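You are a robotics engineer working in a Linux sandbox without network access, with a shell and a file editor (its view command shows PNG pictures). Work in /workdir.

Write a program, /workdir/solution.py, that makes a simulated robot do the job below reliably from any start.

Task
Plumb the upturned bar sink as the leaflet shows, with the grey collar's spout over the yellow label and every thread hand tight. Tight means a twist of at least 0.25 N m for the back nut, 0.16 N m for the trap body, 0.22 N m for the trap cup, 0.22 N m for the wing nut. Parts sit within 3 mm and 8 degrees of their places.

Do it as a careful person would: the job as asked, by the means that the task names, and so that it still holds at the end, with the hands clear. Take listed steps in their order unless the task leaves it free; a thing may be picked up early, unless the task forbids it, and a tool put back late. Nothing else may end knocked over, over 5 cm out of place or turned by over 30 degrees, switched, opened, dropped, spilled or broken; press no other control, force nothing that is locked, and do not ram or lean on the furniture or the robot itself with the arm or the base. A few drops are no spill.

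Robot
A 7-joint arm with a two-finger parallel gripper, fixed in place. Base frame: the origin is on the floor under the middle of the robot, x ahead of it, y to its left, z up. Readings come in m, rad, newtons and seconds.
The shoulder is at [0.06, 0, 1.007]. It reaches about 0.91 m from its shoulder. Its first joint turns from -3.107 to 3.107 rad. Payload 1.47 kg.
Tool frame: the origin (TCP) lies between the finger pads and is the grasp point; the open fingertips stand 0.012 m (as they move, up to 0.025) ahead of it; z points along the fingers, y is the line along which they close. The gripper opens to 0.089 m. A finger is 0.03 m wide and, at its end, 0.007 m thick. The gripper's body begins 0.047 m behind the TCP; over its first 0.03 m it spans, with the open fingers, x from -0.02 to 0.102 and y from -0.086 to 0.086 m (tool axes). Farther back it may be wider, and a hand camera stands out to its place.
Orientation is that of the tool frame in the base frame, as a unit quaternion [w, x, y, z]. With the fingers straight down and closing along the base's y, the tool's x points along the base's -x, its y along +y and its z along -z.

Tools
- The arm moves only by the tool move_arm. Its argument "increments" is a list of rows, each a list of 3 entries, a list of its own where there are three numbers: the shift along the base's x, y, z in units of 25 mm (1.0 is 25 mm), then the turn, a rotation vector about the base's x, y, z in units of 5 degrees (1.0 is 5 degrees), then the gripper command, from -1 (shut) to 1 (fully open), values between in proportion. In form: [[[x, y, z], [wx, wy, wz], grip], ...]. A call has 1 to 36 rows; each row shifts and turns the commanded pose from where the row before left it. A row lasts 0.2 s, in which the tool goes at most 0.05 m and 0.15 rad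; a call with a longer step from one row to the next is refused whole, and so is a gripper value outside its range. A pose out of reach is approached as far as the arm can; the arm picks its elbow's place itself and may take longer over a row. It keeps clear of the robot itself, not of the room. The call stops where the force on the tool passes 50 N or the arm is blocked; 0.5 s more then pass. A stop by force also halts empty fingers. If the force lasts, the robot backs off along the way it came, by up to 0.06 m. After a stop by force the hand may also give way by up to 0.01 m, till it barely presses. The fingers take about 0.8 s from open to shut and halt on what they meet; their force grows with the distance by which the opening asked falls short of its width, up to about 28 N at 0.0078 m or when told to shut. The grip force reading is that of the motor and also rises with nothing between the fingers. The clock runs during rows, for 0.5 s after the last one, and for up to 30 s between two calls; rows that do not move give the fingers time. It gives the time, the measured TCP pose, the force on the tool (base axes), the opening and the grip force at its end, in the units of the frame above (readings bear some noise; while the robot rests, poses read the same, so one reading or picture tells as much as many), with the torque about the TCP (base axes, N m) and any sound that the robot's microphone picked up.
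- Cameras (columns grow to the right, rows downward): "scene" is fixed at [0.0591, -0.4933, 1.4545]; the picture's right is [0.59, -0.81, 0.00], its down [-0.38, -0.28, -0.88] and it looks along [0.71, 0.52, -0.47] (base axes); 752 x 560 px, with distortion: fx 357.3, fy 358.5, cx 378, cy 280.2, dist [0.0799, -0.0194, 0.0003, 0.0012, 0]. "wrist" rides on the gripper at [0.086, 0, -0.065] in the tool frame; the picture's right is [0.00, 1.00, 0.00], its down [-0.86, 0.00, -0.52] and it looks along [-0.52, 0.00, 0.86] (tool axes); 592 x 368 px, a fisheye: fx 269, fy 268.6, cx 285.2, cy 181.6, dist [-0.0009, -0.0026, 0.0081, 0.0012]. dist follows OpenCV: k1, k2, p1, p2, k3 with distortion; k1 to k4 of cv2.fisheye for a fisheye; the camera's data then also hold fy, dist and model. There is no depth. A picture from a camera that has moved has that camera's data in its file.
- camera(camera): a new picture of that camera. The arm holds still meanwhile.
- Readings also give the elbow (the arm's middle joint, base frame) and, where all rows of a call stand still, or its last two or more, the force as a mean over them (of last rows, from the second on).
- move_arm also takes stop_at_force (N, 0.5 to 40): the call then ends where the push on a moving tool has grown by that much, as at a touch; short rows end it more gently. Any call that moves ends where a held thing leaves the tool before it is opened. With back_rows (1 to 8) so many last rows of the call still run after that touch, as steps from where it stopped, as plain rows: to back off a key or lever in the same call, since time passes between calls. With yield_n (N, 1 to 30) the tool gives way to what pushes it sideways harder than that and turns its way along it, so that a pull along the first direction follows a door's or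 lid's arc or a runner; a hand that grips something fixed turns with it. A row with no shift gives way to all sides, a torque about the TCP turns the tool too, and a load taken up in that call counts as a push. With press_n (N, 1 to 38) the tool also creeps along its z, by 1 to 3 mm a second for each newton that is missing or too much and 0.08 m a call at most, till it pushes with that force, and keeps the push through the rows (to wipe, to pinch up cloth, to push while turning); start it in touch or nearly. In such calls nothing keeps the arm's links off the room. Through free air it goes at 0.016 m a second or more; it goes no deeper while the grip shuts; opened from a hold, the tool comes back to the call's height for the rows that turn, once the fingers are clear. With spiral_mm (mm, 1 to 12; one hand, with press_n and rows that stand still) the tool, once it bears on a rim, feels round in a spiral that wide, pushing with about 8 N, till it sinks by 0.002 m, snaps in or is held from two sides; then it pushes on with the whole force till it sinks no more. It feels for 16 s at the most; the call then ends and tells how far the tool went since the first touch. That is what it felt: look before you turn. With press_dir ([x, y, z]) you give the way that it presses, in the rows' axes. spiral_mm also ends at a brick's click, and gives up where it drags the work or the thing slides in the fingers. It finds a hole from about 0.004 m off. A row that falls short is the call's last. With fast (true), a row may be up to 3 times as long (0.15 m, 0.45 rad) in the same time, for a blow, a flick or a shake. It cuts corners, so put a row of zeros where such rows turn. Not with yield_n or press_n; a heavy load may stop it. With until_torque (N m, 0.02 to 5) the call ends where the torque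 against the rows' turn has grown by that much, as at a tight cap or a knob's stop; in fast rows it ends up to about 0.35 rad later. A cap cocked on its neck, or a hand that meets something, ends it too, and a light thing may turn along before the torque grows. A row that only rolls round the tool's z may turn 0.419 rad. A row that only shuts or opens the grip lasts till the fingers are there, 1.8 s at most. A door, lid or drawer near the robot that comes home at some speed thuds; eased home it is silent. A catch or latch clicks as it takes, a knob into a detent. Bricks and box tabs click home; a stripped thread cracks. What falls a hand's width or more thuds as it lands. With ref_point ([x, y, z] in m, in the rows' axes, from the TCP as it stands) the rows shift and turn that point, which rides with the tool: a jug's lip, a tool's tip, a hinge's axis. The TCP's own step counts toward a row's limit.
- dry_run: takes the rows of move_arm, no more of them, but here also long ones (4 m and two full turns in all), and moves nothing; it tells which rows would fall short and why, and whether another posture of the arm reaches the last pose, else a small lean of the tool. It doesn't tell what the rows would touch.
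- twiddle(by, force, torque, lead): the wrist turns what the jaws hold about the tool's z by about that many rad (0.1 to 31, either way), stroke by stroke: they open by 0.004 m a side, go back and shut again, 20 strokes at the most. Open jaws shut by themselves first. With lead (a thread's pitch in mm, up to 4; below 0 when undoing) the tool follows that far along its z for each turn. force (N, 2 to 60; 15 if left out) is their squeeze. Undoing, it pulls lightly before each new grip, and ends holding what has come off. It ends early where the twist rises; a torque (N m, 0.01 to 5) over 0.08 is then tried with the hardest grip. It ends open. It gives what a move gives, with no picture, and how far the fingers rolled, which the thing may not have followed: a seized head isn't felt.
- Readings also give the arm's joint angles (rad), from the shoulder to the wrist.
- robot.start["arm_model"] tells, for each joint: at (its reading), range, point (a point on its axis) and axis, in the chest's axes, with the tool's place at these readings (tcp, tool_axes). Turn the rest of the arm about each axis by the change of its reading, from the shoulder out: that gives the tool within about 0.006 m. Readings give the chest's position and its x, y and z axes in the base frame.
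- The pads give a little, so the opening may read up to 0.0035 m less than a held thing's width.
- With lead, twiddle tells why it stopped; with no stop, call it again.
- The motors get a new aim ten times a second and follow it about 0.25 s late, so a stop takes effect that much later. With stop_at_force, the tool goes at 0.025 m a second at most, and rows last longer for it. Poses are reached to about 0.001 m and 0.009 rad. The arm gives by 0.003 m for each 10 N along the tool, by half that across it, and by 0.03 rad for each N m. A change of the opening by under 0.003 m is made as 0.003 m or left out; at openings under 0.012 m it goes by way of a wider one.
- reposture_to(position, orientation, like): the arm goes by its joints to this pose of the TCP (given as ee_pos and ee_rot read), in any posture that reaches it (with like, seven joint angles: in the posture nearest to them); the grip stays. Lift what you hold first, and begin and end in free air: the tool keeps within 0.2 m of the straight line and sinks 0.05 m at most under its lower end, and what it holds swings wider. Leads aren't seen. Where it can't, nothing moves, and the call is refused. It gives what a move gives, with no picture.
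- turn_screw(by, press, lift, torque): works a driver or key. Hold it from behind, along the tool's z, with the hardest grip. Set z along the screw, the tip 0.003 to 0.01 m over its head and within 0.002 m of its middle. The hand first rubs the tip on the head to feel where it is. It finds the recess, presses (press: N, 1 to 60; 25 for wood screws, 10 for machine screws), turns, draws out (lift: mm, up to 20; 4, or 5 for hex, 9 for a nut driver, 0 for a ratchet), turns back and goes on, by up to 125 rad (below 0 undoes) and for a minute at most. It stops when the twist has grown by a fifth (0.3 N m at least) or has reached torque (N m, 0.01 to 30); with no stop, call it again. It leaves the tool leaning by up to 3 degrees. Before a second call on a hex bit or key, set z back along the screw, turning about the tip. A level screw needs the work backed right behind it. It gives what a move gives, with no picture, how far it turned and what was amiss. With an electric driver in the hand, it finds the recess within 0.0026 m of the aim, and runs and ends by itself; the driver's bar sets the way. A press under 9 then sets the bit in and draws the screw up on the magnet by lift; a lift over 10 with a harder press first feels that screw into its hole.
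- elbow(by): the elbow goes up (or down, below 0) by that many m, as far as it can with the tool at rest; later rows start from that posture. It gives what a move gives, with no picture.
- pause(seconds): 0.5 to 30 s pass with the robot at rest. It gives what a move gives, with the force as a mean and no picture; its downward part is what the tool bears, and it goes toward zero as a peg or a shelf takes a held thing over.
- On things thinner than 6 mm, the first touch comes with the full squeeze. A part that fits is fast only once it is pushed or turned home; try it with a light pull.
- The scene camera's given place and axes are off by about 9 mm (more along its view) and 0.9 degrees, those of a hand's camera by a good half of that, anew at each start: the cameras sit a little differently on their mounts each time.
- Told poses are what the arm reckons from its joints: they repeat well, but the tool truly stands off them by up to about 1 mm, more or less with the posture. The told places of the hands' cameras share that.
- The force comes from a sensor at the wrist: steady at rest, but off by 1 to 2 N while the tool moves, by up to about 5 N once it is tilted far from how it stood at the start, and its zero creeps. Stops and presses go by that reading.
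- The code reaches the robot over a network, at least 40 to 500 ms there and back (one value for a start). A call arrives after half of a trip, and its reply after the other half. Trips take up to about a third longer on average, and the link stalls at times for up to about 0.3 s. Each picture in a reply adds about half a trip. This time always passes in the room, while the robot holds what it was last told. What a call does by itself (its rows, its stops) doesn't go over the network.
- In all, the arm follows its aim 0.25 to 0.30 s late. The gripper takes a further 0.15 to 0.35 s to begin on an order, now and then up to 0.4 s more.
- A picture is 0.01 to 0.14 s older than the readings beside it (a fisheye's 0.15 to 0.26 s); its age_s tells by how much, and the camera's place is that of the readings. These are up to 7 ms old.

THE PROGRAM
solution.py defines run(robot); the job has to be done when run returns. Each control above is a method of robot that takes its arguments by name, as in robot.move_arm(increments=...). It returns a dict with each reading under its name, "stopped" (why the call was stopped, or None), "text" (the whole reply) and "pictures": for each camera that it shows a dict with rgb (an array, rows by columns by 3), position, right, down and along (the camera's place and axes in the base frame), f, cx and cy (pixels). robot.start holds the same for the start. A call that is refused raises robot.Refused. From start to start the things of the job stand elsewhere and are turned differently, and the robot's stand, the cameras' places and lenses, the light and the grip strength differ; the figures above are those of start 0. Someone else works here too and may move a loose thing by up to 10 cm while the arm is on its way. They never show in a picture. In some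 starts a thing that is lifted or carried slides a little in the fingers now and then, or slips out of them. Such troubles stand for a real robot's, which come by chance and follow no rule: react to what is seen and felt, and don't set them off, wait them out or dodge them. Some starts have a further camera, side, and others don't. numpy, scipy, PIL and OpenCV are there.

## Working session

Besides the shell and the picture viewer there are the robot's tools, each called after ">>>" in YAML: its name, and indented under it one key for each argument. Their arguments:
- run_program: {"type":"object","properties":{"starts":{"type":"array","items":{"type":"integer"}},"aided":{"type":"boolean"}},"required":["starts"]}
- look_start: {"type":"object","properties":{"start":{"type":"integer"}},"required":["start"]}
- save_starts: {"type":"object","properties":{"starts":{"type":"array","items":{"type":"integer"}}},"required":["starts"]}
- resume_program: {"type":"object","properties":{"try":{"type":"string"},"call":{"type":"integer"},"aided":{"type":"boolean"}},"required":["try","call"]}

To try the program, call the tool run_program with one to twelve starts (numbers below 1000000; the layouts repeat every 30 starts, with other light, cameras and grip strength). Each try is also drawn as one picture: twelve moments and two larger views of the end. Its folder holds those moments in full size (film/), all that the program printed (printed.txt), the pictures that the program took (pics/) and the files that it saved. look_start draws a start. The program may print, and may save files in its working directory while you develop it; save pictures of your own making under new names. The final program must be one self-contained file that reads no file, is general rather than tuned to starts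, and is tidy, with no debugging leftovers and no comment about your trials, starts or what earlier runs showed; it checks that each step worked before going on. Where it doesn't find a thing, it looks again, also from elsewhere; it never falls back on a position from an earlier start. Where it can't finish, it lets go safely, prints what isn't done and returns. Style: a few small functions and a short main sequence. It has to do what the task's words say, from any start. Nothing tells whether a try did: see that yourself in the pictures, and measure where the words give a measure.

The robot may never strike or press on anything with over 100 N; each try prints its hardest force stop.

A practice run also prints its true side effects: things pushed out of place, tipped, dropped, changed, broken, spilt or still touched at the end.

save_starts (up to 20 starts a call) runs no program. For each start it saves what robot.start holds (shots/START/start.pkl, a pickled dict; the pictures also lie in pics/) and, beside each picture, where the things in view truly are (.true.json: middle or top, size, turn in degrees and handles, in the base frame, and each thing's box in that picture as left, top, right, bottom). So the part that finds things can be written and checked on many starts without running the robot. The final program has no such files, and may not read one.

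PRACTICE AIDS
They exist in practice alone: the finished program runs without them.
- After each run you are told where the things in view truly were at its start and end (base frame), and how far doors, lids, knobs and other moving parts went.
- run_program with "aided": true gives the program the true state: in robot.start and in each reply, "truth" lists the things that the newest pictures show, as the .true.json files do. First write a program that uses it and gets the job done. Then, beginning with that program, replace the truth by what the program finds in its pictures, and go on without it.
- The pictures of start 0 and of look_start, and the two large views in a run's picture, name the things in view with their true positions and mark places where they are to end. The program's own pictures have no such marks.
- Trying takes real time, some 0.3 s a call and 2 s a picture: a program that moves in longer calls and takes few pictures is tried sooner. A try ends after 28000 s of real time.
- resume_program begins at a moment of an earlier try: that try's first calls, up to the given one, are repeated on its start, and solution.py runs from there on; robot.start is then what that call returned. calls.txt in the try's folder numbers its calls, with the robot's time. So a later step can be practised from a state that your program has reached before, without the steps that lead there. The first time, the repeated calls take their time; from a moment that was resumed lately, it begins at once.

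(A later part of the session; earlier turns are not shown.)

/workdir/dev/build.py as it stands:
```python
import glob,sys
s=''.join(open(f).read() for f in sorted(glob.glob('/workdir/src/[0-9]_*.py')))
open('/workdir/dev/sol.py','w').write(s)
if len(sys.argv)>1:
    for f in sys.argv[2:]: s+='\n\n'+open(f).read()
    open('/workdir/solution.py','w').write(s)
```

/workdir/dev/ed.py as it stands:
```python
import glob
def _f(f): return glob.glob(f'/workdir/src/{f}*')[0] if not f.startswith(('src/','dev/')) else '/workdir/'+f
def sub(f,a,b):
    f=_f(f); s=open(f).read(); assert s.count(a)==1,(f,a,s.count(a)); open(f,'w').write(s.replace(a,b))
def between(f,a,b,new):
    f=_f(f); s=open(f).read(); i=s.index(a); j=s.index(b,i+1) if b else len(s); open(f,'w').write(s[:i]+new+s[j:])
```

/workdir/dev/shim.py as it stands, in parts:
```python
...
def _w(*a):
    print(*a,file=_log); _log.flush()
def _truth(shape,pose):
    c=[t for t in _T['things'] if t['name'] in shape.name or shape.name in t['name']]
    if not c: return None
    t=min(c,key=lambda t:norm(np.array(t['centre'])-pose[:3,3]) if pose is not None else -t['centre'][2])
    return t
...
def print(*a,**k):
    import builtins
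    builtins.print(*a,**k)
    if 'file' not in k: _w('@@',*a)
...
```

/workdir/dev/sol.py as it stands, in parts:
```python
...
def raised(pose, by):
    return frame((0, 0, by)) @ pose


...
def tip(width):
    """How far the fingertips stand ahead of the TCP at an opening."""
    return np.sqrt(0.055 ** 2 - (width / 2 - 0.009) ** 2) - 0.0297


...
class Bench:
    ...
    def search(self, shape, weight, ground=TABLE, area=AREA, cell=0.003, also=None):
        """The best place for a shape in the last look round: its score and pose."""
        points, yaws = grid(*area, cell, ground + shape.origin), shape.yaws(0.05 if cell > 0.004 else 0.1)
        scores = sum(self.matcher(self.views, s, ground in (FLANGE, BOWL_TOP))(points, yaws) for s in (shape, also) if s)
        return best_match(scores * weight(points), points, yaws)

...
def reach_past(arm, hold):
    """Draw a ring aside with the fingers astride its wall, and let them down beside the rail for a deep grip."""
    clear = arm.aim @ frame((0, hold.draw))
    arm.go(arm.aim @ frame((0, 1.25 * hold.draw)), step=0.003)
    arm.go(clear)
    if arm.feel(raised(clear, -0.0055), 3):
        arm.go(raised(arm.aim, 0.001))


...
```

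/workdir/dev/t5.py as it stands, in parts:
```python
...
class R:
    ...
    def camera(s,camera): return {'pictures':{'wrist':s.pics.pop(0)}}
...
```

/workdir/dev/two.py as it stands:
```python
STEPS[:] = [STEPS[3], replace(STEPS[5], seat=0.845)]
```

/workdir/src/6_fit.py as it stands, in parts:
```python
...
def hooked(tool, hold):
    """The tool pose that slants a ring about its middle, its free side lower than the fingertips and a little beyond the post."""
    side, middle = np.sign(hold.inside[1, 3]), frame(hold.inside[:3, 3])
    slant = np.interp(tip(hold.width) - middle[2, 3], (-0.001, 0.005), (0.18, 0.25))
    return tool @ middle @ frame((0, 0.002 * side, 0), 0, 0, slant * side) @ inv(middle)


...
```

```bash
cd /workdir/dev; python3 t39.py 065; grep -h -B3 "## push bowl" ../runs/065*/log.txt | cut -c1-170
```

```text
065_start323 lower (np.float64(-0.3), 0.884, 13) push axis vs held axis 69 [0]
065_start323 upper (np.float64(-0.3), 0.847, 0) push axis vs held axis 68 [-1]
065_start371 lower (np.float64(0.2), 0.889, 5) push axis vs held axis 77 [0]
065_start371 upper (np.float64(0.2), 0.889, 3) push axis vs held axis 77 [-1]
065_start379 lower (np.float64(-0.0), 0.842, 0) push axis vs held axis 77 [0]
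065_start379 upper (np.float64(0.1), 0.87, 13) push axis vs held axis 77 [0]
065_start382 lower (np.float64(-0.3), 0.891, 7) push axis vs held axis 69 [21, 0]
065_start382 upper (np.float64(0.5), 0.847, 0) push axis vs held axis 68 [0]
065_start385 lower (np.float64(1.0), 0.893, 1) push axis vs held axis 77 [0]
065_start385 upper (np.float64(1.0), 0.89, 18) push axis vs held axis 77 [46, 35, 36, 4]
065_start385 upper (np.float64(-0.6), 0.848, 180) push axis vs held axis 69 [0]
065_start388 lower (np.float64(-0.3), 0.881, 9) push axis vs held axis 69 [0]
065_start388 upper (np.float64(0.6), 0.89, 3) push axis vs held axis 77 [0]
74 100.5 level_ring>settle mov [0.5126, 0.1261, 0.933] y-0.92 t0 j1.19 F[-0.2, -0.2, 0.0] T0.0 o0.0477 g0.2 
75 101.5 level_ring>feel mov [0.5128, 0.1263, 0.9286] y-0.92 t0 j1.19 F[-0.1, -0.2, 0.1] T-0.01 o0.0477 g0.0 
76 104.1 level_ring>feel mov [0.5164, 0.1288, 0.915] y-0.92 t0 j1.19 F[-0.3, -0.3, 0.0] T-0.01 o0.0477 g0.0 
## push bowl over=-0.22
--
123 172.8 level_ring>settle mov [0.5123, 0.1269, 0.9332] y-0.93 t0 j1.20 F[-0.1, 0.0, 0.3] T0.0 o0.0477 g0.0 
124 173.8 level_ring>feel mov [0.5124, 0.126, 0.9281] y-0.93 t0 j1.19 F[0.0, -0.1, 0.6] T0.0 o0.0477 g0.1 
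125 176.4 level_ring>feel mov [0.5163, 0.1294, 0.9154] y-0.93 t0 j1.20 F[0.0, -0.1, 0.5] T0.0 o0.0477 g0.1 
## push bowl over=0.18
--
73 110.8 level_ring>settle mov [0.5249, 0.1891, 0.9333] y-1.41 t0 j1.79 F[0.4, -0.2, 0.0] T0.0 o0.0477 g0.1 
74 111.9 level_ring>feel mov [0.525, 0.1892, 0.9275] y-1.41 t0 j1.79 F[0.0, -0.1, -0.3] T0.0 o0.0477 g0.1 
75 114.6 level_ring>feel mov [0.5303, 0.1901, 0.9172] y-1.41 t0 j1.78 F[-0.3, -0.7, 3.4] T0.01 o0.048 g0.4 
## push bowl over=1.98
--
118 187.2 level_ring mov [0.5251, 0.1892, 0.9336] y-1.42 t0 j1.79 F[0.2, -0.5, -0.2] T0.0 o0.0484 g0.1 
119 188.3 level_ring>feel mov [0.525, 0.1891, 0.9274] y-1.42 t0 j1.79 F[0.2, -0.3, 0.1] T0.01 o0.0484 g0.0 
120 191.1 level_ring>feel mov [0.5306, 0.1896, 0.916] y-1.42 t0 j1.78 F[-1.0, 0.0, 1.7] T0.01 o0.0484 g0.0 
## push bowl over=0.78
--
79 127.8 level_ring>settle mov [0.5165, 0.1634, 0.9332] y-1.45 t0 j1.80 F[-0.3, -0.1, -0.1] T-0.01 o0.0476 g0.0 
80 129.1 level_ring>feel mov [0.5168, 0.1633, 0.9282] y-1.45 t0 j1.80 F[-0.2, -0.1, -0.1] T-0.01 o0.0476 g0.0 
81 131.9 level_ring>feel mov [0.5219, 0.1642, 0.9155] y-1.45 t0 j1.79 F[-0.4, -0.1, -0.1] T-0.02 o0.0476 g0.1 
## push bowl over=0.28
--
131 219.9 level_ring>settle mov [0.5169, 0.1625, 0.9332] y-1.46 t0 j1.79 F[0.0, 0.2, -0.5] T-0.01 o0.0476 g0.2 
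132 221.2 level_ring>feel mov [0.5169, 0.1626, 0.9284] y-1.46 t0 j1.79 F[0.0, 0.0, -0.4] T-0.01 o0.0476 g0.2 
133 224.0 level_ring>feel mov [0.5223, 0.164, 0.9148] y-1.46 t0 j1.78 F[-0.1, 0.2, -0.3] T0.0 o0.0476 g0.1 
## push bowl over=-0.42
--
71 124.5 level_ring>settle mov [0.6529, 0.1432, 0.933] y-0.96 t0 j1.19 F[-0.4, 0.0, 0.0] T0.0 o0.0483 g0.1 
72 125.8 level_ring>feel mov [0.6529, 0.1432, 0.9281] y-0.96 t0 j1.19 F[-0.3, 0.0, 0.0] T0.0 o0.0483 g0.1 
73 128.6 level_ring>feel mov [0.6488, 0.1406, 0.919] y-0.96 t0 j1.19 F[-1.8, 0.9, 6.0] T-0.04 o0.0493 g1.5 
## push bowl over=3.78
--
133 235.0 level_ring>settle mov [0.6445, 0.1377, 0.9331] y-0.96 t0 j1.18 F[-0.1, 0.2, -0.5] T-0.01 o0.0483 g0.0 
134 236.3 level_ring>feel mov [0.6443, 0.1379, 0.928] y-0.96 t0 j1.18 F[-0.2, 0.1, -0.5] T0.0 o0.0483 g0.1 
135 239.2 level_ring>feel mov [0.6488, 0.141, 0.9154] y-0.96 t0 j1.19 F[0.0, 0.0, -0.5] T0.0 o0.0483 g0.1 
## push bowl over=0.18
--
80 126.1 level_ring>settle mov [0.5714, 0.2298, 0.9336] y-1.38 t0 j1.79 F[0.1, 0.2, 0.4] T0.01 o0.0484 g0.1 
81 127.3 level_ring>feel mov [0.5719, 0.2298, 0.9282] y-1.38 t0 j1.79 F[0.5, 0.3, 1.2] T0.01 o0.0484 g0.4 
82 130.1 level_ring>feel mov [0.5772, 0.231, 0.9186] y-1.38 t0 j1.79 F[-2.1, -0.8, 6.0] T0.02 o0.0488 g1.1 
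## push bowl over=3.38
--
127 208.0 level_ring>settle mov [0.5716, 0.2299, 0.9332] y-1.38 t0 j1.80 F[0.0, 0.2, 0.2] T0.01 o0.0475 g0.1 
128 209.2 level_ring>feel mov [0.5721, 0.2301, 0.9287] y-1.38 t0 j1.80 F[0.2, 0.1, 0.2] T0.0 o0.0475 g0.0 
129 212.0 level_ring>feel mov [0.5795, 0.2313, 0.9218] y-1.39 t1 j1.80 F[1.6, 0.1, 7.4] T0.0 o0.0491 g2.5 
## push bowl over=6.58
--
256 428.4 level_ring mov [0.5734, 0.2348, 0.9328] y1.63 t0 j-1.18 F[0.0, 0.0, 0.6] T0.02 o0.0475 g0.0  stops so far: 1, the hardest at 54 N
257 429.6 level_ring>feel mov [0.5736, 0.2351, 0.9281] y1.63 t0 j-1.18 F[-0.5, 0.2, 0.6] T0.01 o0.0475 g0.1  stops so far: 1, the hardest at 54 N
258 432.4 level_ring>feel mov [0.5785, 0.2348, 0.9155] y1.63 t0 j-1.18 F[-0.2, 0.1, 0.5] T0.01 o0.0475 g0.1  stops so far: 1, the hardest at 54 N
## push bowl over=0.28
--
74 128.0 level_ring>settle mov [0.5834, 0.1552, 0.9334] y-0.91 t0 j1.19 F[0.2, -0.3, -0.1] T0.0 o0.0476 g0.1 
75 129.4 level_ring>feel mov [0.5835, 0.1553, 0.9278] y-0.91 t0 j1.19 F[0.3, -0.2, 0.3] T0.0 o0.0476 g0.3 
76 132.3 level_ring>feel mov [0.5873, 0.1587, 0.9151] y-0.91 t0 j1.19 F[0.1, -0.3, 0.0] T0.0 o0.0476 g0.0 
## push bowl over=-0.12
--
127 222.8 level_ring>settle mov [0.5831, 0.1582, 0.9331] y-1.52 t0 j1.80 F[0.3, -0.4, -0.2] T0.0 o0.0476 g0.1 
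128 224.2 level_ring>feel mov [0.583, 0.1579, 0.9283] y-1.52 t0 j1.80 F[0.3, -0.5, -0.1] T0.0 o0.0476 g0.0 
129 227.2 level_ring>feel mov [0.5879, 0.1586, 0.9168] y-1.51 t0 j1.79 F[0.1, -0.1, 3.6] T0.0 o0.0479 g0.0 
## push bowl over=1.58
```

```bash
cd /workdir/dev && cat > p.py <<'E'
from ed import *
sub('5_','raised(clear, -0.0055)','raised(clear, -0.003)')
sub('6_','''    slant = np.interp(tip(hold.width) - middle[2, 3], (-0.001, 0.005), (0.18, 0.25))
''','''    slant = np.interp(tip(hold.width) - middle[2, 3], (0.002, 0.005), (0.17, 0.25))
''')
E
python3 p.py; cat >> two.py <<'E'
_hook=hook_on
def hook_on(bench,step,goal):
    r=_hook(bench,step,goal); _R.camera(camera='wrist')
    t=_truth(step.part,bench.arm.pose); _w('## released',t and (t['centre'][2],t['tilt']))
    return r
E
cat > rings.py <<'E'
import glob,re,sys
for f in sorted(glob.glob(f'/workdir/runs/{sys.argv[1]}*/log.txt')):
    o=[]
    for l in open(f):
        if l.startswith('## hook'): o.append('| tips%.1f past%.1f'%tuple(map(float,re.search(r'tips=(\S+) past=(\S+)',l).groups())))
        if l.startswith('## released'): o.append(l[12:].strip())
        if l.startswith('## push bowl'): o.append('L%.0f'%float(l.split('=')[-1]))
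        if l.startswith('## push') and ('seal' in l or 'gasket' in l): o.append('%.0f'%float(l.split('=')[-1]))
        if l.startswith('@@') and ('seal' in l or 'gasket' in l): o.append('@@'+l.split(':')[1].strip()[:18])
    print(f.split('/')[3],*o)
E
cd ..; python3 dev/build.py x dev/shim.py dev/two.py
```

```text
(no output)
```

>>> run_program:
  starts: [379,382,388,323,385,371]
  aided: true

```text
start 379: the program ran to its end; ended at 229 s after 134 calls; force stops 0; side effects: none; picture: runs/066_start379/film.png
truly, at the start (base frame, m): bar sink middle [0.556, 0.165, 0.818], turned 3.0 degrees; black gasket middle [0.543, 0.462, 0.758], turned -103.0 degrees; overflow collar middle [0.748, 0.383, 0.749], turned 107.0 degrees; black gasket middle [0.526, 0.388, 0.758], turned -103.0 degrees; dip tube middle [0.473, -0.053, 0.777], turned -123.0 degrees; red seal middle [0.617, 0.445, 0.758], turned -103.0 degrees; blue washer middle [0.6, 0.371, 0.758], turned -103.0 degrees; clamp disc middle [0.675, -0.066, 0.744], turned 127.0 degrees; back nut middle [0.553, 0.577, 0.746], turned -157.0 degrees; trap body middle [0.448, -0.159, 0.765], turned -151.0 degrees; trap cup middle [0.76, -0.086, 0.768], turned -109.0 degrees; wing nut middle [0.734, -0.208, 0.75], turned 2.0 degrees
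truly, at the end (base frame, m): bar sink middle [0.556, 0.165, 0.818], turned 3.0 degrees; black gasket middle [0.522, 0.164, 0.847], turned 101.0 degrees; overflow collar middle [0.748, 0.383, 0.749], turned 107.0 degrees; black gasket middle [0.522, 0.164, 0.842], turned 100.0 degrees; dip tube middle [0.473, -0.053, 0.777], turned -123.0 degrees; red seal middle [0.617, 0.446, 0.758], turned -103.0 degrees; blue washer middle [0.6, 0.371, 0.758], turned -103.0 degrees; clamp disc middle [0.675, -0.066, 0.744], turned 127.0 degrees; back nut middle [0.553, 0.577, 0.746], turned -157.0 degrees; trap body middle [0.448, -0.159, 0.765], turned -151.0 degrees; trap cup middle [0.76, -0.086, 0.768], turned -109.0 degrees; wing nut middle [0.734, -0.208, 0.75], turned 2.0 degrees; seal rest middle [0.572, 0.417, 0.748], turned -103.0 degrees
All parts are fitted.

start 382: the program ran to its end; ended at 250 s after 149 calls; force stops 0; side effects: none; picture: runs/066_start382/film.png
truly, at the start (base frame, m): bar sink middle [0.615, 0.149, 0.818], turned 166.0 degrees; black gasket middle [0.523, 0.425, 0.758], turned -52.0 degrees; overflow collar middle [0.738, 0.363, 0.749], turned 84.0 degrees; black gasket middle [0.57, 0.365, 0.758], turned -52.0 degrees; dip tube middle [0.505, -0.224, 0.777], turned -34.0 degrees; red seal middle [0.583, 0.471, 0.758], turned -52.0 degrees; blue washer middle [0.63, 0.411, 0.758], turned -52.0 degrees; clamp disc middle [0.691, -0.238, 0.744], turned 16.0 degrees; back nut middle [0.769, 0.479, 0.746], turned 179.0 degrees; trap body middle [0.665, -0.114, 0.765], turned -29.0 degrees; trap cup middle [0.513, -0.079, 0.768], turned 55.0 degrees; wing nut middle [0.555, -0.17, 0.75], turned 16.0 degrees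; seal rest middle [0.576, 0.418, 0.748], turned -52.0 degrees
truly, at the end (base frame, m): bar sink middle [0.615, 0.149, 0.818], turned 166.0 degrees; black gasket middle [0.649, 0.14, 0.848], turned 118.0 degrees; overflow collar middle [0.738, 0.363, 0.749], turned 84.0 degrees; black gasket middle [0.649, 0.141, 0.842], turned -60.0 degrees; dip tube middle [0.505, -0.224, 0.777], turned -34.0 degrees; red seal middle [0.583, 0.471, 0.758], turned -52.0 degrees; blue washer middle [0.63, 0.411, 0.758], turned -52.0 degrees; clamp disc middle [0.691, -0.238, 0.744], turned 16.0 degrees; back nut middle [0.769, 0.479, 0.746], turned 179.0 degrees; trap body middle [0.665, -0.114, 0.765], turned -29.0 degrees; trap cup middle [0.513, -0.079, 0.768], turned 55.0 degrees; wing nut middle [0.555, -0.17, 0.75], turned 16.0 degrees; seal rest middle [0.576, 0.418, 0.748], turned -52.0 degrees; waste leaflet middle [0.964, 0.209, 0.873], turned -106.0 degrees
All parts are fitted.

start 388: the program ran to its end; ended at 244 s after 139 calls; force stops 0; side effects: none; picture: runs/066_start388/film.png
truly, at the start (base frame, m): bar sink middle [0.587, 0.123, 0.818], turned -91.0 degrees; black gasket middle [0.531, 0.493, 0.758], turned -107.0 degrees; overflow collar middle [0.781, 0.04, 0.749], turned -112.0 degrees; black gasket middle [0.509, 0.42, 0.758], turned -107.0 degrees; dip tube middle [0.41, 0.033, 0.777], turned 149.0 degrees; red seal middle [0.603, 0.471, 0.758], turned -107.0 degrees; blue washer middle [0.581, 0.399, 0.758], turned -107.0 degrees; clamp disc middle [0.618, -0.22, 0.744], turned 143.0 degrees; back nut middle [0.798, 0.266, 0.746], turned 141.0 degrees; trap body middle [0.465, -0.166, 0.765], turned 119.0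 degrees; trap cup middle [0.772, -0.074, 0.768], turned 47.0 degrees; wing nut middle [0.488, -0.065, 0.75], turned 2.0 degrees; seal rest middle [0.556, 0.446, 0.748], turned -107.0 degrees
truly, at the end (base frame, m): bar sink middle [0.587, 0.123, 0.818], turned -91.0 degrees; black gasket middle [0.588, 0.158, 0.847], turned 90.0 degrees; overflow collar middle [0.781, 0.04, 0.749], turned -112.0 degrees; black gasket middle [0.587, 0.158, 0.842], turned 120.0 degrees; dip tube middle [0.41, 0.033, 0.777], turned 149.0 degrees; red seal middle [0.603, 0.471, 0.758], turned -107.0 degrees; blue washer middle [0.581, 0.399, 0.758], turned -107.0 degrees; clamp disc middle [0.618, -0.22, 0.744], turned 143.0 degrees; back nut middle [0.798, 0.266, 0.746], turned 141.0 degrees; trap body middle [0.465, -0.166, 0.765], turned 119.0 degrees; trap cup middle [0.772, -0.074, 0.768], turned 47.0 degrees; wing nut middle [0.488, -0.065, 0.75], turned 2.0 degrees; seal rest middle [0.556, 0.446, 0.748], turned -107.0 degrees; waste leaflet middle [0.974, 0.16, 0.873], turned -86.0 degrees
All parts are fitted.

start 323: the program ran to its end; ended at 193 s after 138 calls; force stops 0; side effects: none; picture: runs/066_start323/film.png
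truly, at the start (base frame, m): bar sink middle [0.516, 0.094, 0.818], turned -91.0 degrees; black gasket middle [0.436, 0.383, 0.758], turned -93.0 degrees; overflow collar middle [0.726, 0.197, 0.749], turned 95.0 degrees; black gasket middle [0.432, 0.307, 0.758], turned -93.0 degrees; dip tube middle [0.641, -0.275, 0.777], turned -109.0 degrees; red seal middle [0.512, 0.379, 0.758], turned -93.0 degrees; blue washer middle [0.508, 0.303, 0.758], turned -93.0 degrees; clamp disc middle [0.551, -0.306, 0.744], turned 62.0 degrees; back nut middle [0.609, 0.366, 0.746], turned 122.0 degrees; trap body middle [0.671, -0.127, 0.765], turned 157.0 degrees; trap cup middle [0.433, -0.17, 0.768], turned 82.0 degrees; wing nut middle [0.518, -0.164, 0.75], turned -79.0 degrees; seal rest middle [0.472, 0.343, 0.748], turned -93.0 degrees
truly, at the end (base frame, m): bar sink middle [0.516, 0.094, 0.818], turned -91.0 degrees; black gasket middle [0.518, 0.129, 0.847], turned 128.0 degrees; overflow collar middle [0.726, 0.197, 0.749], turned 95.0 degrees; black gasket middle [0.517, 0.13, 0.842], turned 125.0 degrees; dip tube middle [0.641, -0.275, 0.777], turned -109.0 degrees; red seal middle [0.512, 0.379, 0.758], turned -93.0 degrees; blue washer middle [0.508, 0.303, 0.758], turned -93.0 degrees; clamp disc middle [0.551, -0.306, 0.744], turned 62.0 degrees; back nut middle [0.609, 0.366, 0.746], turned 122.0 degrees; trap body middle [0.671, -0.127, 0.765], turned 157.0 degrees; trap cup middle [0.433, -0.17, 0.768], turned 82.0 degrees; wing nut middle [0.518, -0.164, 0.75], turned -79.0 degrees; seal rest middle [0.472, 0.343, 0.748], turned -93.0 degrees; waste leaflet middle [0.924, 0.185, 0.873], turned -86.0 degrees
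All parts are fitted.

start 385: the program ran to its end; ended at 234 s after 143 calls; force stops 0; side effects: none; picture: runs/066_start385/film.png
truly, at the start (base frame, m): bar sink middle [0.577, 0.195, 0.818], turned -90.0 degrees; black gasket middle [0.519, 0.479, 0.758], turned -70.0 degrees; overflow collar middle [0.775, 0.223, 0.749], turned 85.0 degrees; black gasket middle [0.544, 0.408, 0.758], turned -70.0 degrees; dip tube middle [0.75, 0.092, 0.777], turned 147.0 degrees; red seal middle [0.59, 0.505, 0.758], turned -70.0 degrees; blue washer middle [0.616, 0.434, 0.758], turned -70.0 degrees; clamp disc middle [0.525, -0.127, 0.744], turned -19.0 degrees; back nut middle [0.754, 0.366, 0.746], turned -127.0 degrees; trap body middle [0.715, -0.087, 0.765], turned 81.0 degrees; trap cup middle [0.5, -0.007, 0.768], turned 94.0 degrees; wing nut middle [0.588, -0.037, 0.75], turned 134.0 degrees
truly, at the end (base frame, m): bar sink middle [0.577, 0.195, 0.818], turned -90.0 degrees; black gasket middle [0.578, 0.231, 0.842], turned 109.0 degrees; overflow collar middle [0.775, 0.223, 0.749], turned 85.0 degrees; black gasket middle [0.578, 0.231, 0.847], turned 110.0 degrees; dip tube middle [0.75, 0.092, 0.777], turned 147.0 degrees; red seal middle [0.59, 0.505, 0.758], turned -70.0 degrees; blue washer middle [0.616, 0.434, 0.758], turned -70.0 degrees; clamp disc middle [0.525, -0.127, 0.744], turned -19.0 degrees; back nut middle [0.754, 0.366, 0.746], turned -127.0 degrees; trap body middle [0.715, -0.087, 0.765], turned 81.0 degrees; trap cup middle [0.5, -0.007, 0.768], turned 94.0 degrees; wing nut middle [0.588, -0.037, 0.75], turned 134.0 degrees; seal rest middle [0.567, 0.457, 0.748], turned -70.0 degrees; waste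 leaflet middle [0.963, 0.218, 0.873], turned -101.0 degrees
All parts are fitted.

start 371: the program ran to its end; ended at 221 s after 140 calls; force stops 0; side effects: none; picture: runs/066_start371/film.png
truly, at the start (base frame, m): bar sink middle [0.532, 0.154, 0.818], turned -87.0 degrees; black gasket middle [0.485, 0.478, 0.758], turned -85.0 degrees; overflow collar middle [0.736, 0.042, 0.749], turned -61.0 degrees; black gasket middle [0.491, 0.402, 0.758], turned -85.0 degrees; dip tube middle [0.676, -0.066, 0.777], turned 176.0 degrees; red seal middle [0.561, 0.484, 0.758], turned -85.0 degrees; blue washer middle [0.567, 0.408, 0.758], turned -85.0 degrees; clamp disc middle [0.597, -0.052, 0.744], turned 131.0 degrees; back nut middle [0.728, 0.357, 0.746], turned 176.0 degrees; trap body middle [0.404, -0.079, 0.765], turned -95.0 degrees; trap cup middle [0.391, -0.204, 0.768], turned -100.0 degrees; wing nut middle [0.463, -0.267, 0.75], turned -107.0 degrees
truly, at the end (base frame, m): bar sink middle [0.532, 0.154, 0.818], turned -87.0 degrees; black gasket middle [0.531, 0.189, 0.847], turned 98.0 degrees; overflow collar middle [0.736, 0.042, 0.749], turned -61.0 degrees; black gasket middle [0.531, 0.189, 0.842], turned 95.0 degrees; dip tube middle [0.676, -0.066, 0.777], turned 176.0 degrees; red seal middle [0.561, 0.484, 0.758], turned -85.0 degrees; blue washer middle [0.567, 0.408, 0.758], turned -85.0 degrees; clamp disc middle [0.597, -0.052, 0.744], turned 131.0 degrees; back nut middle [0.728, 0.357, 0.746], turned 176.0 degrees; trap body middle [0.404, -0.079, 0.765], turned -95.0 degrees; trap cup middle [0.391, -0.204, 0.768], turned -100.0 degrees; wing nut middle [0.463, -0.267, 0.75], turned -107.0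 degrees; seal rest middle [0.526, 0.443, 0.748], turned -85.0 degrees; waste leaflet middle [0.921, 0.104, 0.873], turned -85.0 degrees
All parts are fitted.
```

```bash
cd /workdir/dev; python3 rings.py 066
```

```text
066_start323 | tips1.6 past2.2 (0.891, 19) L-0 -0 | tips1.8 past2.9 (0.89, 15) L-0 -0
066_start371 | tips1.7 past2.1 (0.893, 9) L2 -0 | tips2.0 past2.0 (0.89, 14) L0 -1
066_start379 | tips2.1 past1.6 (0.89, 18) L-0 0 | tips2.1 past1.9 (0.89, 16) L-0 -0
066_start382 | tips2.2 past2.1 (0.89, 25) L3 0 | tips2.2 past1.7 (0.889, 15) L3 -0
066_start385 | tips2.2 past0.7 (0.89, 13) L2 0 | tips2.3 past1.9 (0.89, 13) L4 1
066_start388 | tips2.0 past2.1 (0.89, 19) L-0 -0 | tips1.9 past2.0 (0.889, 15) L2 -0
```

```bash
cd /workdir; tail -n +2 dev/two.py > dev/rel.py; python3 dev/build.py x dev/shim.py dev/rel.py
```

```text
(no output)
```

>>> run_program:
  starts: [390,391,392,393,394,395,396,397,398,399,400,401]
  aided: true

```text
start 390: the program ran to its end; ended at 1452 s after 874 calls; force stops 0; side effects: none; picture: runs/067_start390/film.png
truly, at the start (base frame, m): bar sink middle [0.669, 0.109, 0.818], turned 85.0 degrees; black gasket middle [0.462, 0.439, 0.758], turned -86.0 degrees; overflow collar middle [0.688, 0.331, 0.749], turned -160.0 degrees; black gasket middle [0.467, 0.363, 0.758], turned -86.0 degrees; dip tube middle [0.599, -0.135, 0.777], turned 4.0 degrees; red seal middle [0.537, 0.445, 0.758], turned -86.0 degrees; blue washer middle [0.543, 0.369, 0.758], turned -86.0 degrees; clamp disc middle [0.66, -0.232, 0.744], turned -144.0 degrees; back nut middle [0.677, 0.454, 0.746], turned 168.0 degrees; trap body middle [0.706, -0.113, 0.765], turned 11.0 degrees; trap cup middle [0.507, -0.146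, 0.768], turned 95.0 degrees; wing nut middle [0.483, -0.233, 0.75], turned 23.0 degrees
truly, at the end (base frame, m): bar sink middle [0.669, 0.107, 0.818], turned 85.0 degrees; black gasket middle [0.666, 0.073, 0.865], turned 111.0 degrees; overflow collar middle [0.664, 0.059, 0.854], turned 85.0 degrees; black gasket middle [0.666, 0.073, 0.842], turned 117.0 degrees; dip tube middle [0.666, 0.073, 0.944], turned 84.0 degrees; red seal middle [0.666, 0.073, 0.942], turned 101.0 degrees; clamp disc middle [0.678, 0.217, 0.752], turned -20.0 degrees; back nut middle [0.666, 0.073, 0.874], turned 40.0 degrees; trap body middle [0.65, 0.073, 0.919], turned 90.0 degrees; trap cup middle [0.666, 0.073, 0.973], turned 142.0 degrees; wing nut middle [0.677, 0.217, 0.767], turned -78.0 degrees
All parts are fitted.

start 391: the program ran to its end; ended at 1680 s after 870 calls; force stops 0; side effects: none; picture: runs/067_start391/film.png
truly, at the start (base frame, m): bar sink middle [0.474, 0.238, 0.818], turned -89.0 degrees; black gasket middle [0.402, 0.537, 0.758], turned -91.0 degrees; overflow collar middle [0.52, 0.653, 0.749], turned -38.0 degrees; black gasket middle [0.4, 0.461, 0.758], turned -91.0 degrees; dip tube middle [0.329, 0.042, 0.777], turned -28.0 degrees; red seal middle [0.478, 0.535, 0.758], turned -91.0 degrees; blue washer middle [0.476, 0.459, 0.758], turned -91.0 degrees; clamp disc middle [0.608, -0.094, 0.744], turned -147.0 degrees; back nut middle [0.41, 0.627, 0.746], turned -99.0 degrees; trap body middle [0.653, 0.155, 0.765], turned -93.0 degrees; trap cup middle [0.782, 0.008, 0.768], turned 150.0 degrees; wing nut middle [0.479, -0.048, 0.75], turned 82.0 degrees; seal rest middle [0.439, 0.498, 0.748], turned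 -91.0 degrees
truly, at the end (base frame, m): bar sink middle [0.474, 0.238, 0.818], turned -89.0 degrees; black gasket middle [0.473, 0.274, 0.865], turned 97.0 degrees; overflow collar middle [0.474, 0.287, 0.854], turned -89.0 degrees; black gasket middle [0.475, 0.273, 0.842], turned 105.0 degrees; dip tube middle [0.474, 0.274, 0.944], turned 18.0 degrees; red seal middle [0.474, 0.273, 0.942], turned 91.0 degrees; blue washer middle [0.477, 0.128, 0.746], turned 89.0 degrees; clamp disc middle [0.476, 0.129, 0.752], turned 133.0 degrees; back nut middle [0.474, 0.273, 0.874], turned -88.0 degrees; trap body middle [0.489, 0.275, 0.919], turned -83.0 degrees; trap cup middle [0.474, 0.273, 0.973], turned -179.0 degrees; wing nut middle [0.476, 0.128, 0.767], turned -85.0 degrees; seal rest middle [0.439, 0.498, 0.748], turned -91.0 degrees
All parts are fitted.

start 392: the program ran to its end; ended at 1360 s after 783 calls; force stops 0; side effects: none; picture: runs/067_start392/film.png
truly, at the start (base frame, m): bar sink middle [0.501, 0.09, 0.818], turned 87.0 degrees; black gasket middle [0.408, 0.419, 0.758], turned -102.0 degrees; overflow collar middle [0.541, 0.532, 0.749], turned -22.0 degrees; black gasket middle [0.392, 0.345, 0.758], turned -102.0 degrees; dip tube middle [0.334, -0.092, 0.777], turned 163.0 degrees; red seal middle [0.482, 0.404, 0.758], turned -102.0 degrees; blue washer middle [0.467, 0.329, 0.758], turned -102.0 degrees; clamp disc middle [0.392, -0.16, 0.744], turned 9.0 degrees; back nut middle [0.575, 0.403, 0.746], turned -177.0 degrees; trap body middle [0.495, -0.285, 0.765], turned -48.0 degrees; trap cup middle [0.498, -0.154, 0.768], turned 141.0 degrees; wing nut middle [0.329, 0.22, 0.75], turned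 54.0 degrees
truly, at the end (base frame, m): bar sink middle [0.501, 0.089, 0.818], turned 87.0 degrees; black gasket middle [0.5, 0.055, 0.865], turned 110.0 degrees; overflow collar middle [0.498, 0.041, 0.854], turned 88.0 degrees; black gasket middle [0.499, 0.054, 0.842], turned 114.0 degrees; dip tube middle [0.499, 0.054, 0.944], turned -144.0 degrees; red seal middle [0.5, 0.055, 0.942], turned 70.0 degrees; blue washer middle [0.508, 0.199, 0.746], turned -95.0 degrees; clamp disc middle [0.508, 0.2, 0.752], turned 123.0 degrees; back nut middle [0.499, 0.054, 0.874], turned 78.0 degrees; trap body middle [0.484, 0.054, 0.919], turned 91.0 degrees; trap cup middle [0.499, 0.054, 0.973], turned -102.0 degrees; wing nut middle [0.507, 0.199, 0.767], turned 100.0 degrees; waste leaflet middle [0.772, 0.156, 0.873], turned -94.0 degrees
All parts are fitted.

start 393: the program ran to its end; ended at 1639 s after 841 calls; force stops 0; side effects: none; picture: runs/067_start393/film.png
truly, at the start (base frame, m): bar sink middle [0.527, 0.145, 0.818], turned -90.0 degrees; black gasket middle [0.437, 0.473, 0.758], turned -116.0 degrees; overflow collar middle [0.708, 0.349, 0.749], turned -48.0 degrees; black gasket middle [0.404, 0.405, 0.758], turned -116.0 degrees; dip tube middle [0.56, -0.073, 0.777], turned -10.0 degrees; red seal middle [0.506, 0.44, 0.758], turned -116.0 degrees; blue washer middle [0.473, 0.372, 0.758], turned -116.0 degrees; clamp disc middle [0.724, -0.095, 0.744], turned 132.0 degrees; back nut middle [0.35, 0.249, 0.746], turned 161.0 degrees; trap body middle [0.733, 0.086, 0.765], turned 14.0 degrees; trap cup middle [0.457, -0.198, 0.768], turned 111.0 degrees; wing nut middle [0.355, 0.078, 0.75], turned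 -19.0 degrees
truly, at the end (base frame, m): bar sink middle [0.527, 0.145, 0.818], turned -90.0 degrees; black gasket middle [0.527, 0.18, 0.865], turned 99.0 degrees; overflow collar middle [0.527, 0.194, 0.854], turned -90.0 degrees; black gasket middle [0.528, 0.181, 0.842], turned 134.0 degrees; dip tube middle [0.527, 0.18, 0.944], turned 81.0 degrees; red seal middle [0.526, 0.18, 0.942], turned 93.0 degrees; blue washer middle [0.527, 0.035, 0.746], turned 91.0 degrees; clamp disc middle [0.528, 0.035, 0.752], turned 49.0 degrees; back nut middle [0.527, 0.18, 0.874], turned 104.0 degrees; trap body middle [0.543, 0.181, 0.919], turned -85.0 degrees; trap cup middle [0.527, 0.18, 0.973], turned -145.0 degrees; wing nut middle [0.527, 0.035, 0.767], turned -78.0 degrees
overflow collar: it is not where it was seen
All parts are fitted.

start 394: the program ran to its end; ended at 1471 s after 833 calls; force stops 0; side effects: none; picture: runs/067_start394/film.png
truly, at the start (base frame, m): bar sink middle [0.51, 0.199, 0.818], turned -88.0 degrees; black gasket middle [0.417, 0.499, 0.758], turned -97.0 degrees; overflow collar middle [0.456, 0.591, 0.749], turned -11.0 degrees; black gasket middle [0.408, 0.423, 0.758], turned -97.0 degrees; dip tube middle [0.637, -0.029, 0.777], turned -100.0 degrees; red seal middle [0.492, 0.49, 0.758], turned -97.0 degrees; blue washer middle [0.483, 0.414, 0.758], turned -97.0 degrees; clamp disc middle [0.69, 0.066, 0.744], turned -111.0 degrees; back nut middle [0.594, 0.494, 0.746], turned 178.0 degrees; trap body middle [0.472, -0.033, 0.765], turned 178.0 degrees; trap cup middle [0.374, -0.112, 0.768], turned -178.0 degrees; wing nut middle [0.586, -0.07, 0.75], turned 115.0 degrees; seal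 rest middle [0.45, 0.456, 0.748], turned -97.0 degrees
truly, at the end (base frame, m): bar sink middle [0.509, 0.2, 0.818], turned -88.0 degrees; black gasket middle [0.509, 0.234, 0.865], turned 96.0 degrees; overflow collar middle [0.507, 0.249, 0.854], turned -88.0 degrees; black gasket middle [0.509, 0.235, 0.842], turned 133.0 degrees; dip tube middle [0.508, 0.235, 0.944], turned 23.0 degrees; red seal middle [0.509, 0.234, 0.942], turned 90.0 degrees; blue washer middle [0.512, 0.089, 0.746], turned 88.0 degrees; clamp disc middle [0.513, 0.09, 0.752], turned 155.0 degrees; back nut middle [0.508, 0.235, 0.874], turned -157.0 degrees; trap body middle [0.524, 0.237, 0.919], turned -83.0 degrees; trap cup middle [0.508, 0.235, 0.973], turned -110.0 degrees; wing nut middle [0.513, 0.09, 0.767], turned -71.0 degrees; seal rest middle [0.45, 0.457, 0.748], turned -97.0 degrees
All parts are fitted.

start 395: the program ran to its end; ended at 1722 s after 944 calls; force stops 0; side effects: none; picture: runs/067_start395/film.png
truly, at the start (base frame, m): bar sink middle [0.482, 0.12, 0.818], turned -90.0 degrees; black gasket middle [0.371, 0.468, 0.758], turned -86.0 degrees; overflow collar middle [0.555, 0.413, 0.749], turned 117.0 degrees; black gasket middle [0.377, 0.392, 0.758], turned -86.0 degrees; dip tube middle [0.681, 0.148, 0.777], turned 128.0 degrees; red seal middle [0.447, 0.474, 0.758], turned -86.0 degrees; blue washer middle [0.452, 0.398, 0.758], turned -86.0 degrees; clamp disc middle [0.649, -0.109, 0.744], turned -94.0 degrees; back nut middle [0.589, 0.547, 0.746], turned -132.0 degrees; trap body middle [0.507, -0.175, 0.765], turned -113.0 degrees; trap cup middle [0.353, -0.127, 0.768], turned -174.0 degrees; wing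 nut middle [0.324, 0.047, 0.75], turned -100.0 degrees
truly, at the end (base frame, m): bar sink middle [0.482, 0.12, 0.818], turned -90.0 degrees; black gasket middle [0.482, 0.155, 0.865], turned 126.0 degrees; overflow collar middle [0.482, 0.168, 0.854], turned -89.0 degrees; black gasket middle [0.483, 0.155, 0.842], turned 127.0 degrees; dip tube middle [0.482, 0.155, 0.944], turned -131.0 degrees; red seal middle [0.482, 0.155, 0.942], turned 72.0 degrees; clamp disc middle [0.483, 0.01, 0.752], turned 161.0 degrees; back nut middle [0.482, 0.155, 0.874], turned 112.0 degrees; trap body middle [0.497, 0.156, 0.919], turned -86.0 degrees; trap cup middle [0.482, 0.155, 0.973], turned -109.0 degrees; wing nut middle [0.483, 0.01, 0.767], turned 95.0 degrees
clamp disc: a move was stopped (the held thing left the tool; the commanded pose is now the measured one)
back nut: a move was stopped (the held thing left the tool; the commanded pose is now the measured one)
trap body: a move was stopped (the held thing left the tool; the commanded pose is now the measured one)
All parts are fitted.

start 396: the program ran to its end; ended at 1548 s after 813 calls; force stops 0; side effects: none; picture: runs/067_start396/film.png
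truly, at the start (base frame, m): bar sink middle [0.616, 0.073, 0.818], turned 94.0 degrees; black gasket middle [0.542, 0.385, 0.758], turned -100.0 degrees; overflow collar middle [0.743, 0.331, 0.749], turned -142.0 degrees; black gasket middle [0.529, 0.311, 0.758], turned -100.0 degrees; dip tube middle [0.689, -0.233, 0.777], turned -48.0 degrees; red seal middle [0.616, 0.372, 0.758], turned -100.0 degrees; blue washer middle [0.603, 0.298, 0.758], turned -100.0 degrees; clamp disc middle [0.587, -0.261, 0.744], turned -141.0 degrees; back nut middle [0.418, 0.268, 0.746], turned 56.0 degrees; trap body middle [0.492, -0.207, 0.765], turned -82.0 degrees; trap cup middle [0.669, -0.151, 0.768], turned -130.0 degrees; wing nut middle [0.44, 0.054, 0.75], turned 112.0 degrees; seal rest middle [0.573, 0.342, 0.748], turned -100.0 degrees
truly, at the end (base frame, m): bar sink middle [0.617, 0.072, 0.818], turned 94.0 degrees; black gasket middle [0.62, 0.037, 0.865], turned 112.0 degrees; overflow collar middle [0.62, 0.023, 0.854], turned 94.0 degrees; black gasket middle [0.62, 0.038, 0.842], turned 111.0 degrees; dip tube middle [0.619, 0.037, 0.944], turned 72.0 degrees; red seal middle [0.62, 0.037, 0.942], turned 71.0 degrees; clamp disc middle [0.609, 0.182, 0.752], turned -20.0 degrees; back nut middle [0.619, 0.037, 0.874], turned -50.0 degrees; trap body middle [0.604, 0.035, 0.919], turned 98.0 degrees; trap cup middle [0.619, 0.037, 0.973], turned -23.0 degrees; wing nut middle [0.609, 0.182, 0.767], turned -79.0 degrees
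All parts are fitted.

start 397: the program ran to its end; ended at 1871 s after 924 calls; force stops 0; side effects: none; picture: runs/067_start397/film.png
truly, at the start (base frame, m): bar sink middle [0.546, 0.181, 0.818], turned -2.0 degrees; black gasket middle [0.395, 0.435, 0.758], turned -92.0 degrees; overflow collar middle [0.615, 0.513, 0.749], turned -114.0 degrees; black gasket middle [0.393, 0.359, 0.758], turned -92.0 degrees; dip tube middle [0.502, -0.013, 0.777], turned -2.0 degrees; red seal middle [0.471, 0.433, 0.758], turned -92.0 degrees; blue washer middle [0.469, 0.357, 0.758], turned -92.0 degrees; clamp disc middle [0.345, 0.07, 0.744], turned 172.0 degrees; back nut middle [0.489, 0.544, 0.746], turned 178.0 degrees; trap body middle [0.493, -0.112, 0.765], turned 169.0 degrees; trap cup middle [0.586, -0.245, 0.768], turned 27.0 degrees; wing nut middle [0.697, -0.092, 0.75], turned -59.0 degrees
truly, at the end (base frame, m): bar sink middle [0.546, 0.183, 0.818], turned -1.0 degrees; black gasket middle [0.511, 0.184, 0.865], turned 136.0 degrees; overflow collar middle [0.497, 0.184, 0.854], turned -1.0 degrees; black gasket middle [0.511, 0.184, 0.842], turned 136.0 degrees; dip tube middle [0.51, 0.183, 0.944], turned 97.0 degrees; red seal middle [0.511, 0.183, 0.942], turned 91.0 degrees; clamp disc middle [0.656, 0.18, 0.752], turned 180.0 degrees; back nut middle [0.511, 0.184, 0.874], turned 81.0 degrees; trap body middle [0.51, 0.199, 0.919], turned 3.0 degrees; trap cup middle [0.511, 0.184, 0.973], turned 149.0 degrees; wing nut middle [0.656, 0.18, 0.767], turned 9.0 degrees; seal rest middle [0.432, 0.396, 0.748], turned -92.0 degrees
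trap cup: a move was stopped (the held thing left the tool; the commanded pose is now the measured one)
trap cup: the sink is not where it was seen
All parts are fitted.

start 398: the program ran to its end; ended at 1366 s after 833 calls; force stops 0; side effects: none; picture: runs/067_start398/film.png
truly, at the start (base frame, m): bar sink middle [0.454, 0.063, 0.818], turned -167.0 degrees; black gasket middle [0.376, 0.346, 0.758], turned -73.0 degrees; overflow collar middle [0.632, 0.299, 0.749], turned 40.0 degrees; black gasket middle [0.399, 0.273, 0.758], turned -73.0 degrees; dip tube middle [0.696, -0.173, 0.777], turned -43.0 degrees; red seal middle [0.449, 0.369, 0.758], turned -73.0 degrees; blue washer middle [0.471, 0.296, 0.758], turned -73.0 degrees; clamp disc middle [0.679, 0.008, 0.744], turned -151.0 degrees; back nut middle [0.715, 0.448, 0.746], turned -3.0 degrees; trap body middle [0.458, -0.172, 0.765], turned -108.0 degrees; trap cup middle [0.574, -0.154, 0.768], turned 168.0 degrees; wing nut middle [0.535, -0.288, 0.75], turned 146.0 degrees
truly, at the end (base frame, m): bar sink middle [0.456, 0.063, 0.818], turned -167.0 degrees; black gasket middle [0.489, 0.069, 0.842], turned 118.0 degrees; overflow collar middle [0.503, 0.073, 0.854], turned -167.0 degrees; black gasket middle [0.491, 0.071, 0.865], turned 125.0 degrees; red seal middle [0.491, 0.07, 0.942], turned 108.0 degrees; clamp disc middle [0.349, 0.039, 0.752], turned 47.0 degrees; back nut middle [0.49, 0.07, 0.874], turned -161.0 degrees; trap body middle [0.495, 0.055, 0.919], turned -163.0 degrees; trap cup middle [0.49, 0.07, 0.973], turned -76.0 degrees; wing nut middle [0.349, 0.038, 0.767], turned -138.0 degrees
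All parts are fitted.

start 399: the program ran to its end; ended at 1413 s after 865 calls; force stops 0; side effects: none; picture: runs/067_start399/film.png
truly, at the start (base frame, m): bar sink middle [0.489, 0.124, 0.818], turned 1.0 degrees; black gasket middle [0.427, 0.387, 0.758], turned -90.0 degrees; overflow collar middle [0.69, 0.356, 0.749], turned 37.0 degrees; black gasket middle [0.427, 0.311, 0.758], turned -90.0 degrees; dip tube middle [0.654, -0.179, 0.777], turned -134.0 degrees; red seal middle [0.503, 0.387, 0.758], turned -90.0 degrees; blue washer middle [0.503, 0.311, 0.758], turned -90.0 degrees; clamp disc middle [0.499, -0.304, 0.744], turned -172.0 degrees; back nut middle [0.389, 0.504, 0.746], turned -68.0 degrees; trap body middle [0.467, -0.108, 0.765], turned -56.0 degrees; trap cup middle [0.608, -0.064, 0.768], turned -152.0 degrees; wing nut middle [0.385, -0.252, 0.75], turned -75.0 degrees
truly, at the end (base frame, m): bar sink middle [0.488, 0.124, 0.818], turned 1.0 degrees; black gasket middle [0.454, 0.123, 0.842], turned 93.0 degrees; overflow collar middle [0.44, 0.123, 0.854], turned 1.0 degrees; black gasket middle [0.454, 0.124, 0.865], turned 90.0 degrees; dip tube middle [0.453, 0.124, 0.944], turned 1.0 degrees; red seal middle [0.454, 0.123, 0.942], turned 84.0 degrees; clamp disc middle [0.598, 0.127, 0.752], turned -135.0 degrees; back nut middle [0.453, 0.123, 0.874], turned 179.0 degrees; trap body middle [0.452, 0.139, 0.919], turned 5.0 degrees; trap cup middle [0.453, 0.123, 0.973], turned -37.0 degrees; wing nut middle [0.598, 0.126, 0.767], turned 10.0 degrees; seal rest middle [0.465, 0.349, 0.748], turned -90.0 degrees
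trap body: a move was stopped (the held thing left the tool; the commanded pose is now the measured one)
All parts are fitted.

start 400: the program ran to its end; ended at 1713 s after 935 calls; force stops 0; side effects: none; picture: runs/067_start400/film.png
truly, at the start (base frame, m): bar sink middle [0.498, 0.193, 0.818], turned 179.0 degrees; black gasket middle [0.379, 0.477, 0.758], turned -96.0 degrees; overflow collar middle [0.583, 0.412, 0.749], turned -154.0 degrees; black gasket middle [0.371, 0.401, 0.758], turned -96.0 degrees; dip tube middle [0.611, -0.004, 0.777], turned 110.0 degrees; red seal middle [0.454, 0.469, 0.758], turned -96.0 degrees; blue washer middle [0.447, 0.393, 0.758], turned -96.0 degrees; clamp disc middle [0.585, -0.087, 0.744], turned 107.0 degrees; back nut middle [0.651, 0.513, 0.746], turned -156.0 degrees; trap body middle [0.32, -0.007, 0.765], turned -24.0 degrees; trap cup middle [0.351, -0.127, 0.768], turned 167.0 degrees; wing nut middle [0.637, -0.177, 0.75], turned -49.0 degrees; seal rest middle [0.413, 0.435, 0.748], turned -96.0 degrees
truly, at the end (base frame, m): bar sink middle [0.499, 0.193, 0.818], turned 179.0 degrees; black gasket middle [0.535, 0.192, 0.865], turned 130.0 degrees; overflow collar middle [0.549, 0.192, 0.854], turned 180.0 degrees; black gasket middle [0.535, 0.193, 0.842], turned 129.0 degrees; red seal middle [0.535, 0.192, 0.942], turned 86.0 degrees; clamp disc middle [0.39, 0.194, 0.752], turned -101.0 degrees; back nut middle [0.534, 0.192, 0.874], turned 158.0 degrees; trap body middle [0.535, 0.176, 0.919], turned -176.0 degrees; trap cup middle [0.534, 0.192, 0.973], turned -124.0 degrees; wing nut middle [0.389, 0.194, 0.767], turned 8.0 degrees; waste leaflet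 middle [0.839, 0.082, 0.873], turned -109.0 degrees
trap body: the lift was stopped (stopped in row 3: the held thing left the tool; the commanded pose is now the measured one)
trap body: a move was stopped (the held thing left the tool; the commanded pose is now the measured one)
trap body: the hand did not get through (stopped in row 1: the held thing left the tool; the commanded pose is now the measured one)
All parts are fitted.

start 401: the program ran to its end; ended at 1642 s after 928 calls; force stops 0; side effects: none; picture: runs/067_start401/film.png
truly, at the start (base frame, m): bar sink middle [0.532, 0.154, 0.818], turned -87.0 degrees; black gasket middle [0.485, 0.478, 0.758], turned -85.0 degrees; overflow collar middle [0.736, 0.042, 0.749], turned -61.0 degrees; black gasket middle [0.491, 0.402, 0.758], turned -85.0 degrees; dip tube middle [0.676, -0.066, 0.777], turned 176.0 degrees; red seal middle [0.561, 0.484, 0.758], turned -85.0 degrees; blue washer middle [0.567, 0.408, 0.758], turned -85.0 degrees; clamp disc middle [0.597, -0.052, 0.744], turned 131.0 degrees; back nut middle [0.728, 0.356, 0.746], turned 176.0 degrees; trap body middle [0.404, -0.079, 0.765], turned -95.0 degrees; trap cup middle [0.391, -0.204, 0.768], turned -100.0 degrees; wing nut middle [0.463, -0.267, 0.75], turned -107.0 degrees; seal rest middle [0.526, 0.443, 0.748], turned -85.0 degrees
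truly, at the end (base frame, m): bar sink middle [0.531, 0.154, 0.818], turned -88.0 degrees; black gasket middle [0.53, 0.189, 0.865], turned 94.0 degrees; overflow collar middle [0.529, 0.203, 0.854], turned -86.0 degrees; black gasket middle [0.53, 0.189, 0.842], turned 93.0 degrees; red seal middle [0.53, 0.189, 0.942], turned 90.0 degrees; clamp disc middle [0.535, 0.044, 0.752], turned 25.0 degrees; back nut middle [0.529, 0.189, 0.874], turned -91.0 degrees; trap body middle [0.545, 0.191, 0.919], turned -83.0 degrees; trap cup middle [0.529, 0.189, 0.973], turned -34.0 degrees; wing nut middle [0.536, 0.044, 0.767], turned 95.0 degrees
blue washer: a move was stopped (the held thing left the tool; the commanded pose is now the measured one)
back nut: the fingers did not close on it
trap body: a move was stopped (the held thing left the tool; the commanded pose is now the measured one)
All parts are fitted.
```

```bash
cd /workdir/dev; python3 rings.py 067
```

```text
067_start390 | tips1.9 past2.1 (0.842, 0) L-1 0 | tips2.0 past2.1 (0.89, 16) L0 -0 | tips2.3 past2.1 (0.942, 0) L-0 0
067_start391 | tips1.9 past2.1 (0.887, 11) L2 -0 | tips1.9 past2.0 (0.865, 0) L-0 -0 | tips2.6 past2.3 (0.942, 0) L-0 0
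067_start392 | tips1.9 past2.2 (0.89, 17) L1 0 | tips2.0 past1.9 (0.892, 13) L2 -0 | tips2.3 past2.0 (0.942, 0) L0 0
067_start393 | tips2.2 past2.5 (0.89, 17) L2 0 | tips2.0 past1.8 (0.865, 0) L0 0 | tips2.4 past1.8 (0.942, 0) L0 -0
067_start394 | tips1.7 past1.5 (0.886, 11) L1 -1 | tips1.8 past2.1 (0.878, 14) L-0 -0 | tips2.2 past2.0 (0.942, 0) L0 0
067_start395 | tips2.6 past1.7 (0.89, 15) L0 1 | tips2.6 past1.8 (0.886, 12) L2 1 | tips2.8 past0.8 (0.942, 0) L-1 1
067_start396 | tips2.0 past1.9 (0.883, 7) L-0 0 | tips2.1 past1.8 (0.89, 16) L4 -0 | tips2.6 past1.7 (0.942, 0) L0 0
067_start397 | tips2.0 past2.6 (0.89, 15) L2 -0 | tips2.1 past2.2 (0.89, 17) L1 -0 | tips2.2 past2.1 (0.943, 0) L-1 -0
067_start398 | tips2.1 past2.2 (0.849, 12) L-0 0 | tips1.9 past2.4 (0.89, 10) L2 0 | tips2.4 past1.9 (0.942, 0) L0 -0
067_start399 | tips2.2 past1.9 (0.89, 18) L2 0 | tips2.3 past1.8 (0.891, 16) L1 0 | tips2.7 past1.7 (0.95, 14) L0 1
067_start400 | tips1.5 past2.2 (0.89, 16) L-1 -1 | tips1.8 past3.0 (0.891, 22) L1 -1 | tips1.7 past2.5 (0.942, 0) L-0 -1
067_start401 | tips1.0 past2.9 (0.891, 14) L2 -1 | tips1.5 past3.3 (0.89, 23) L3 -1 | tips1.8 past3.2 (0.951, 18) L-0 -1
```

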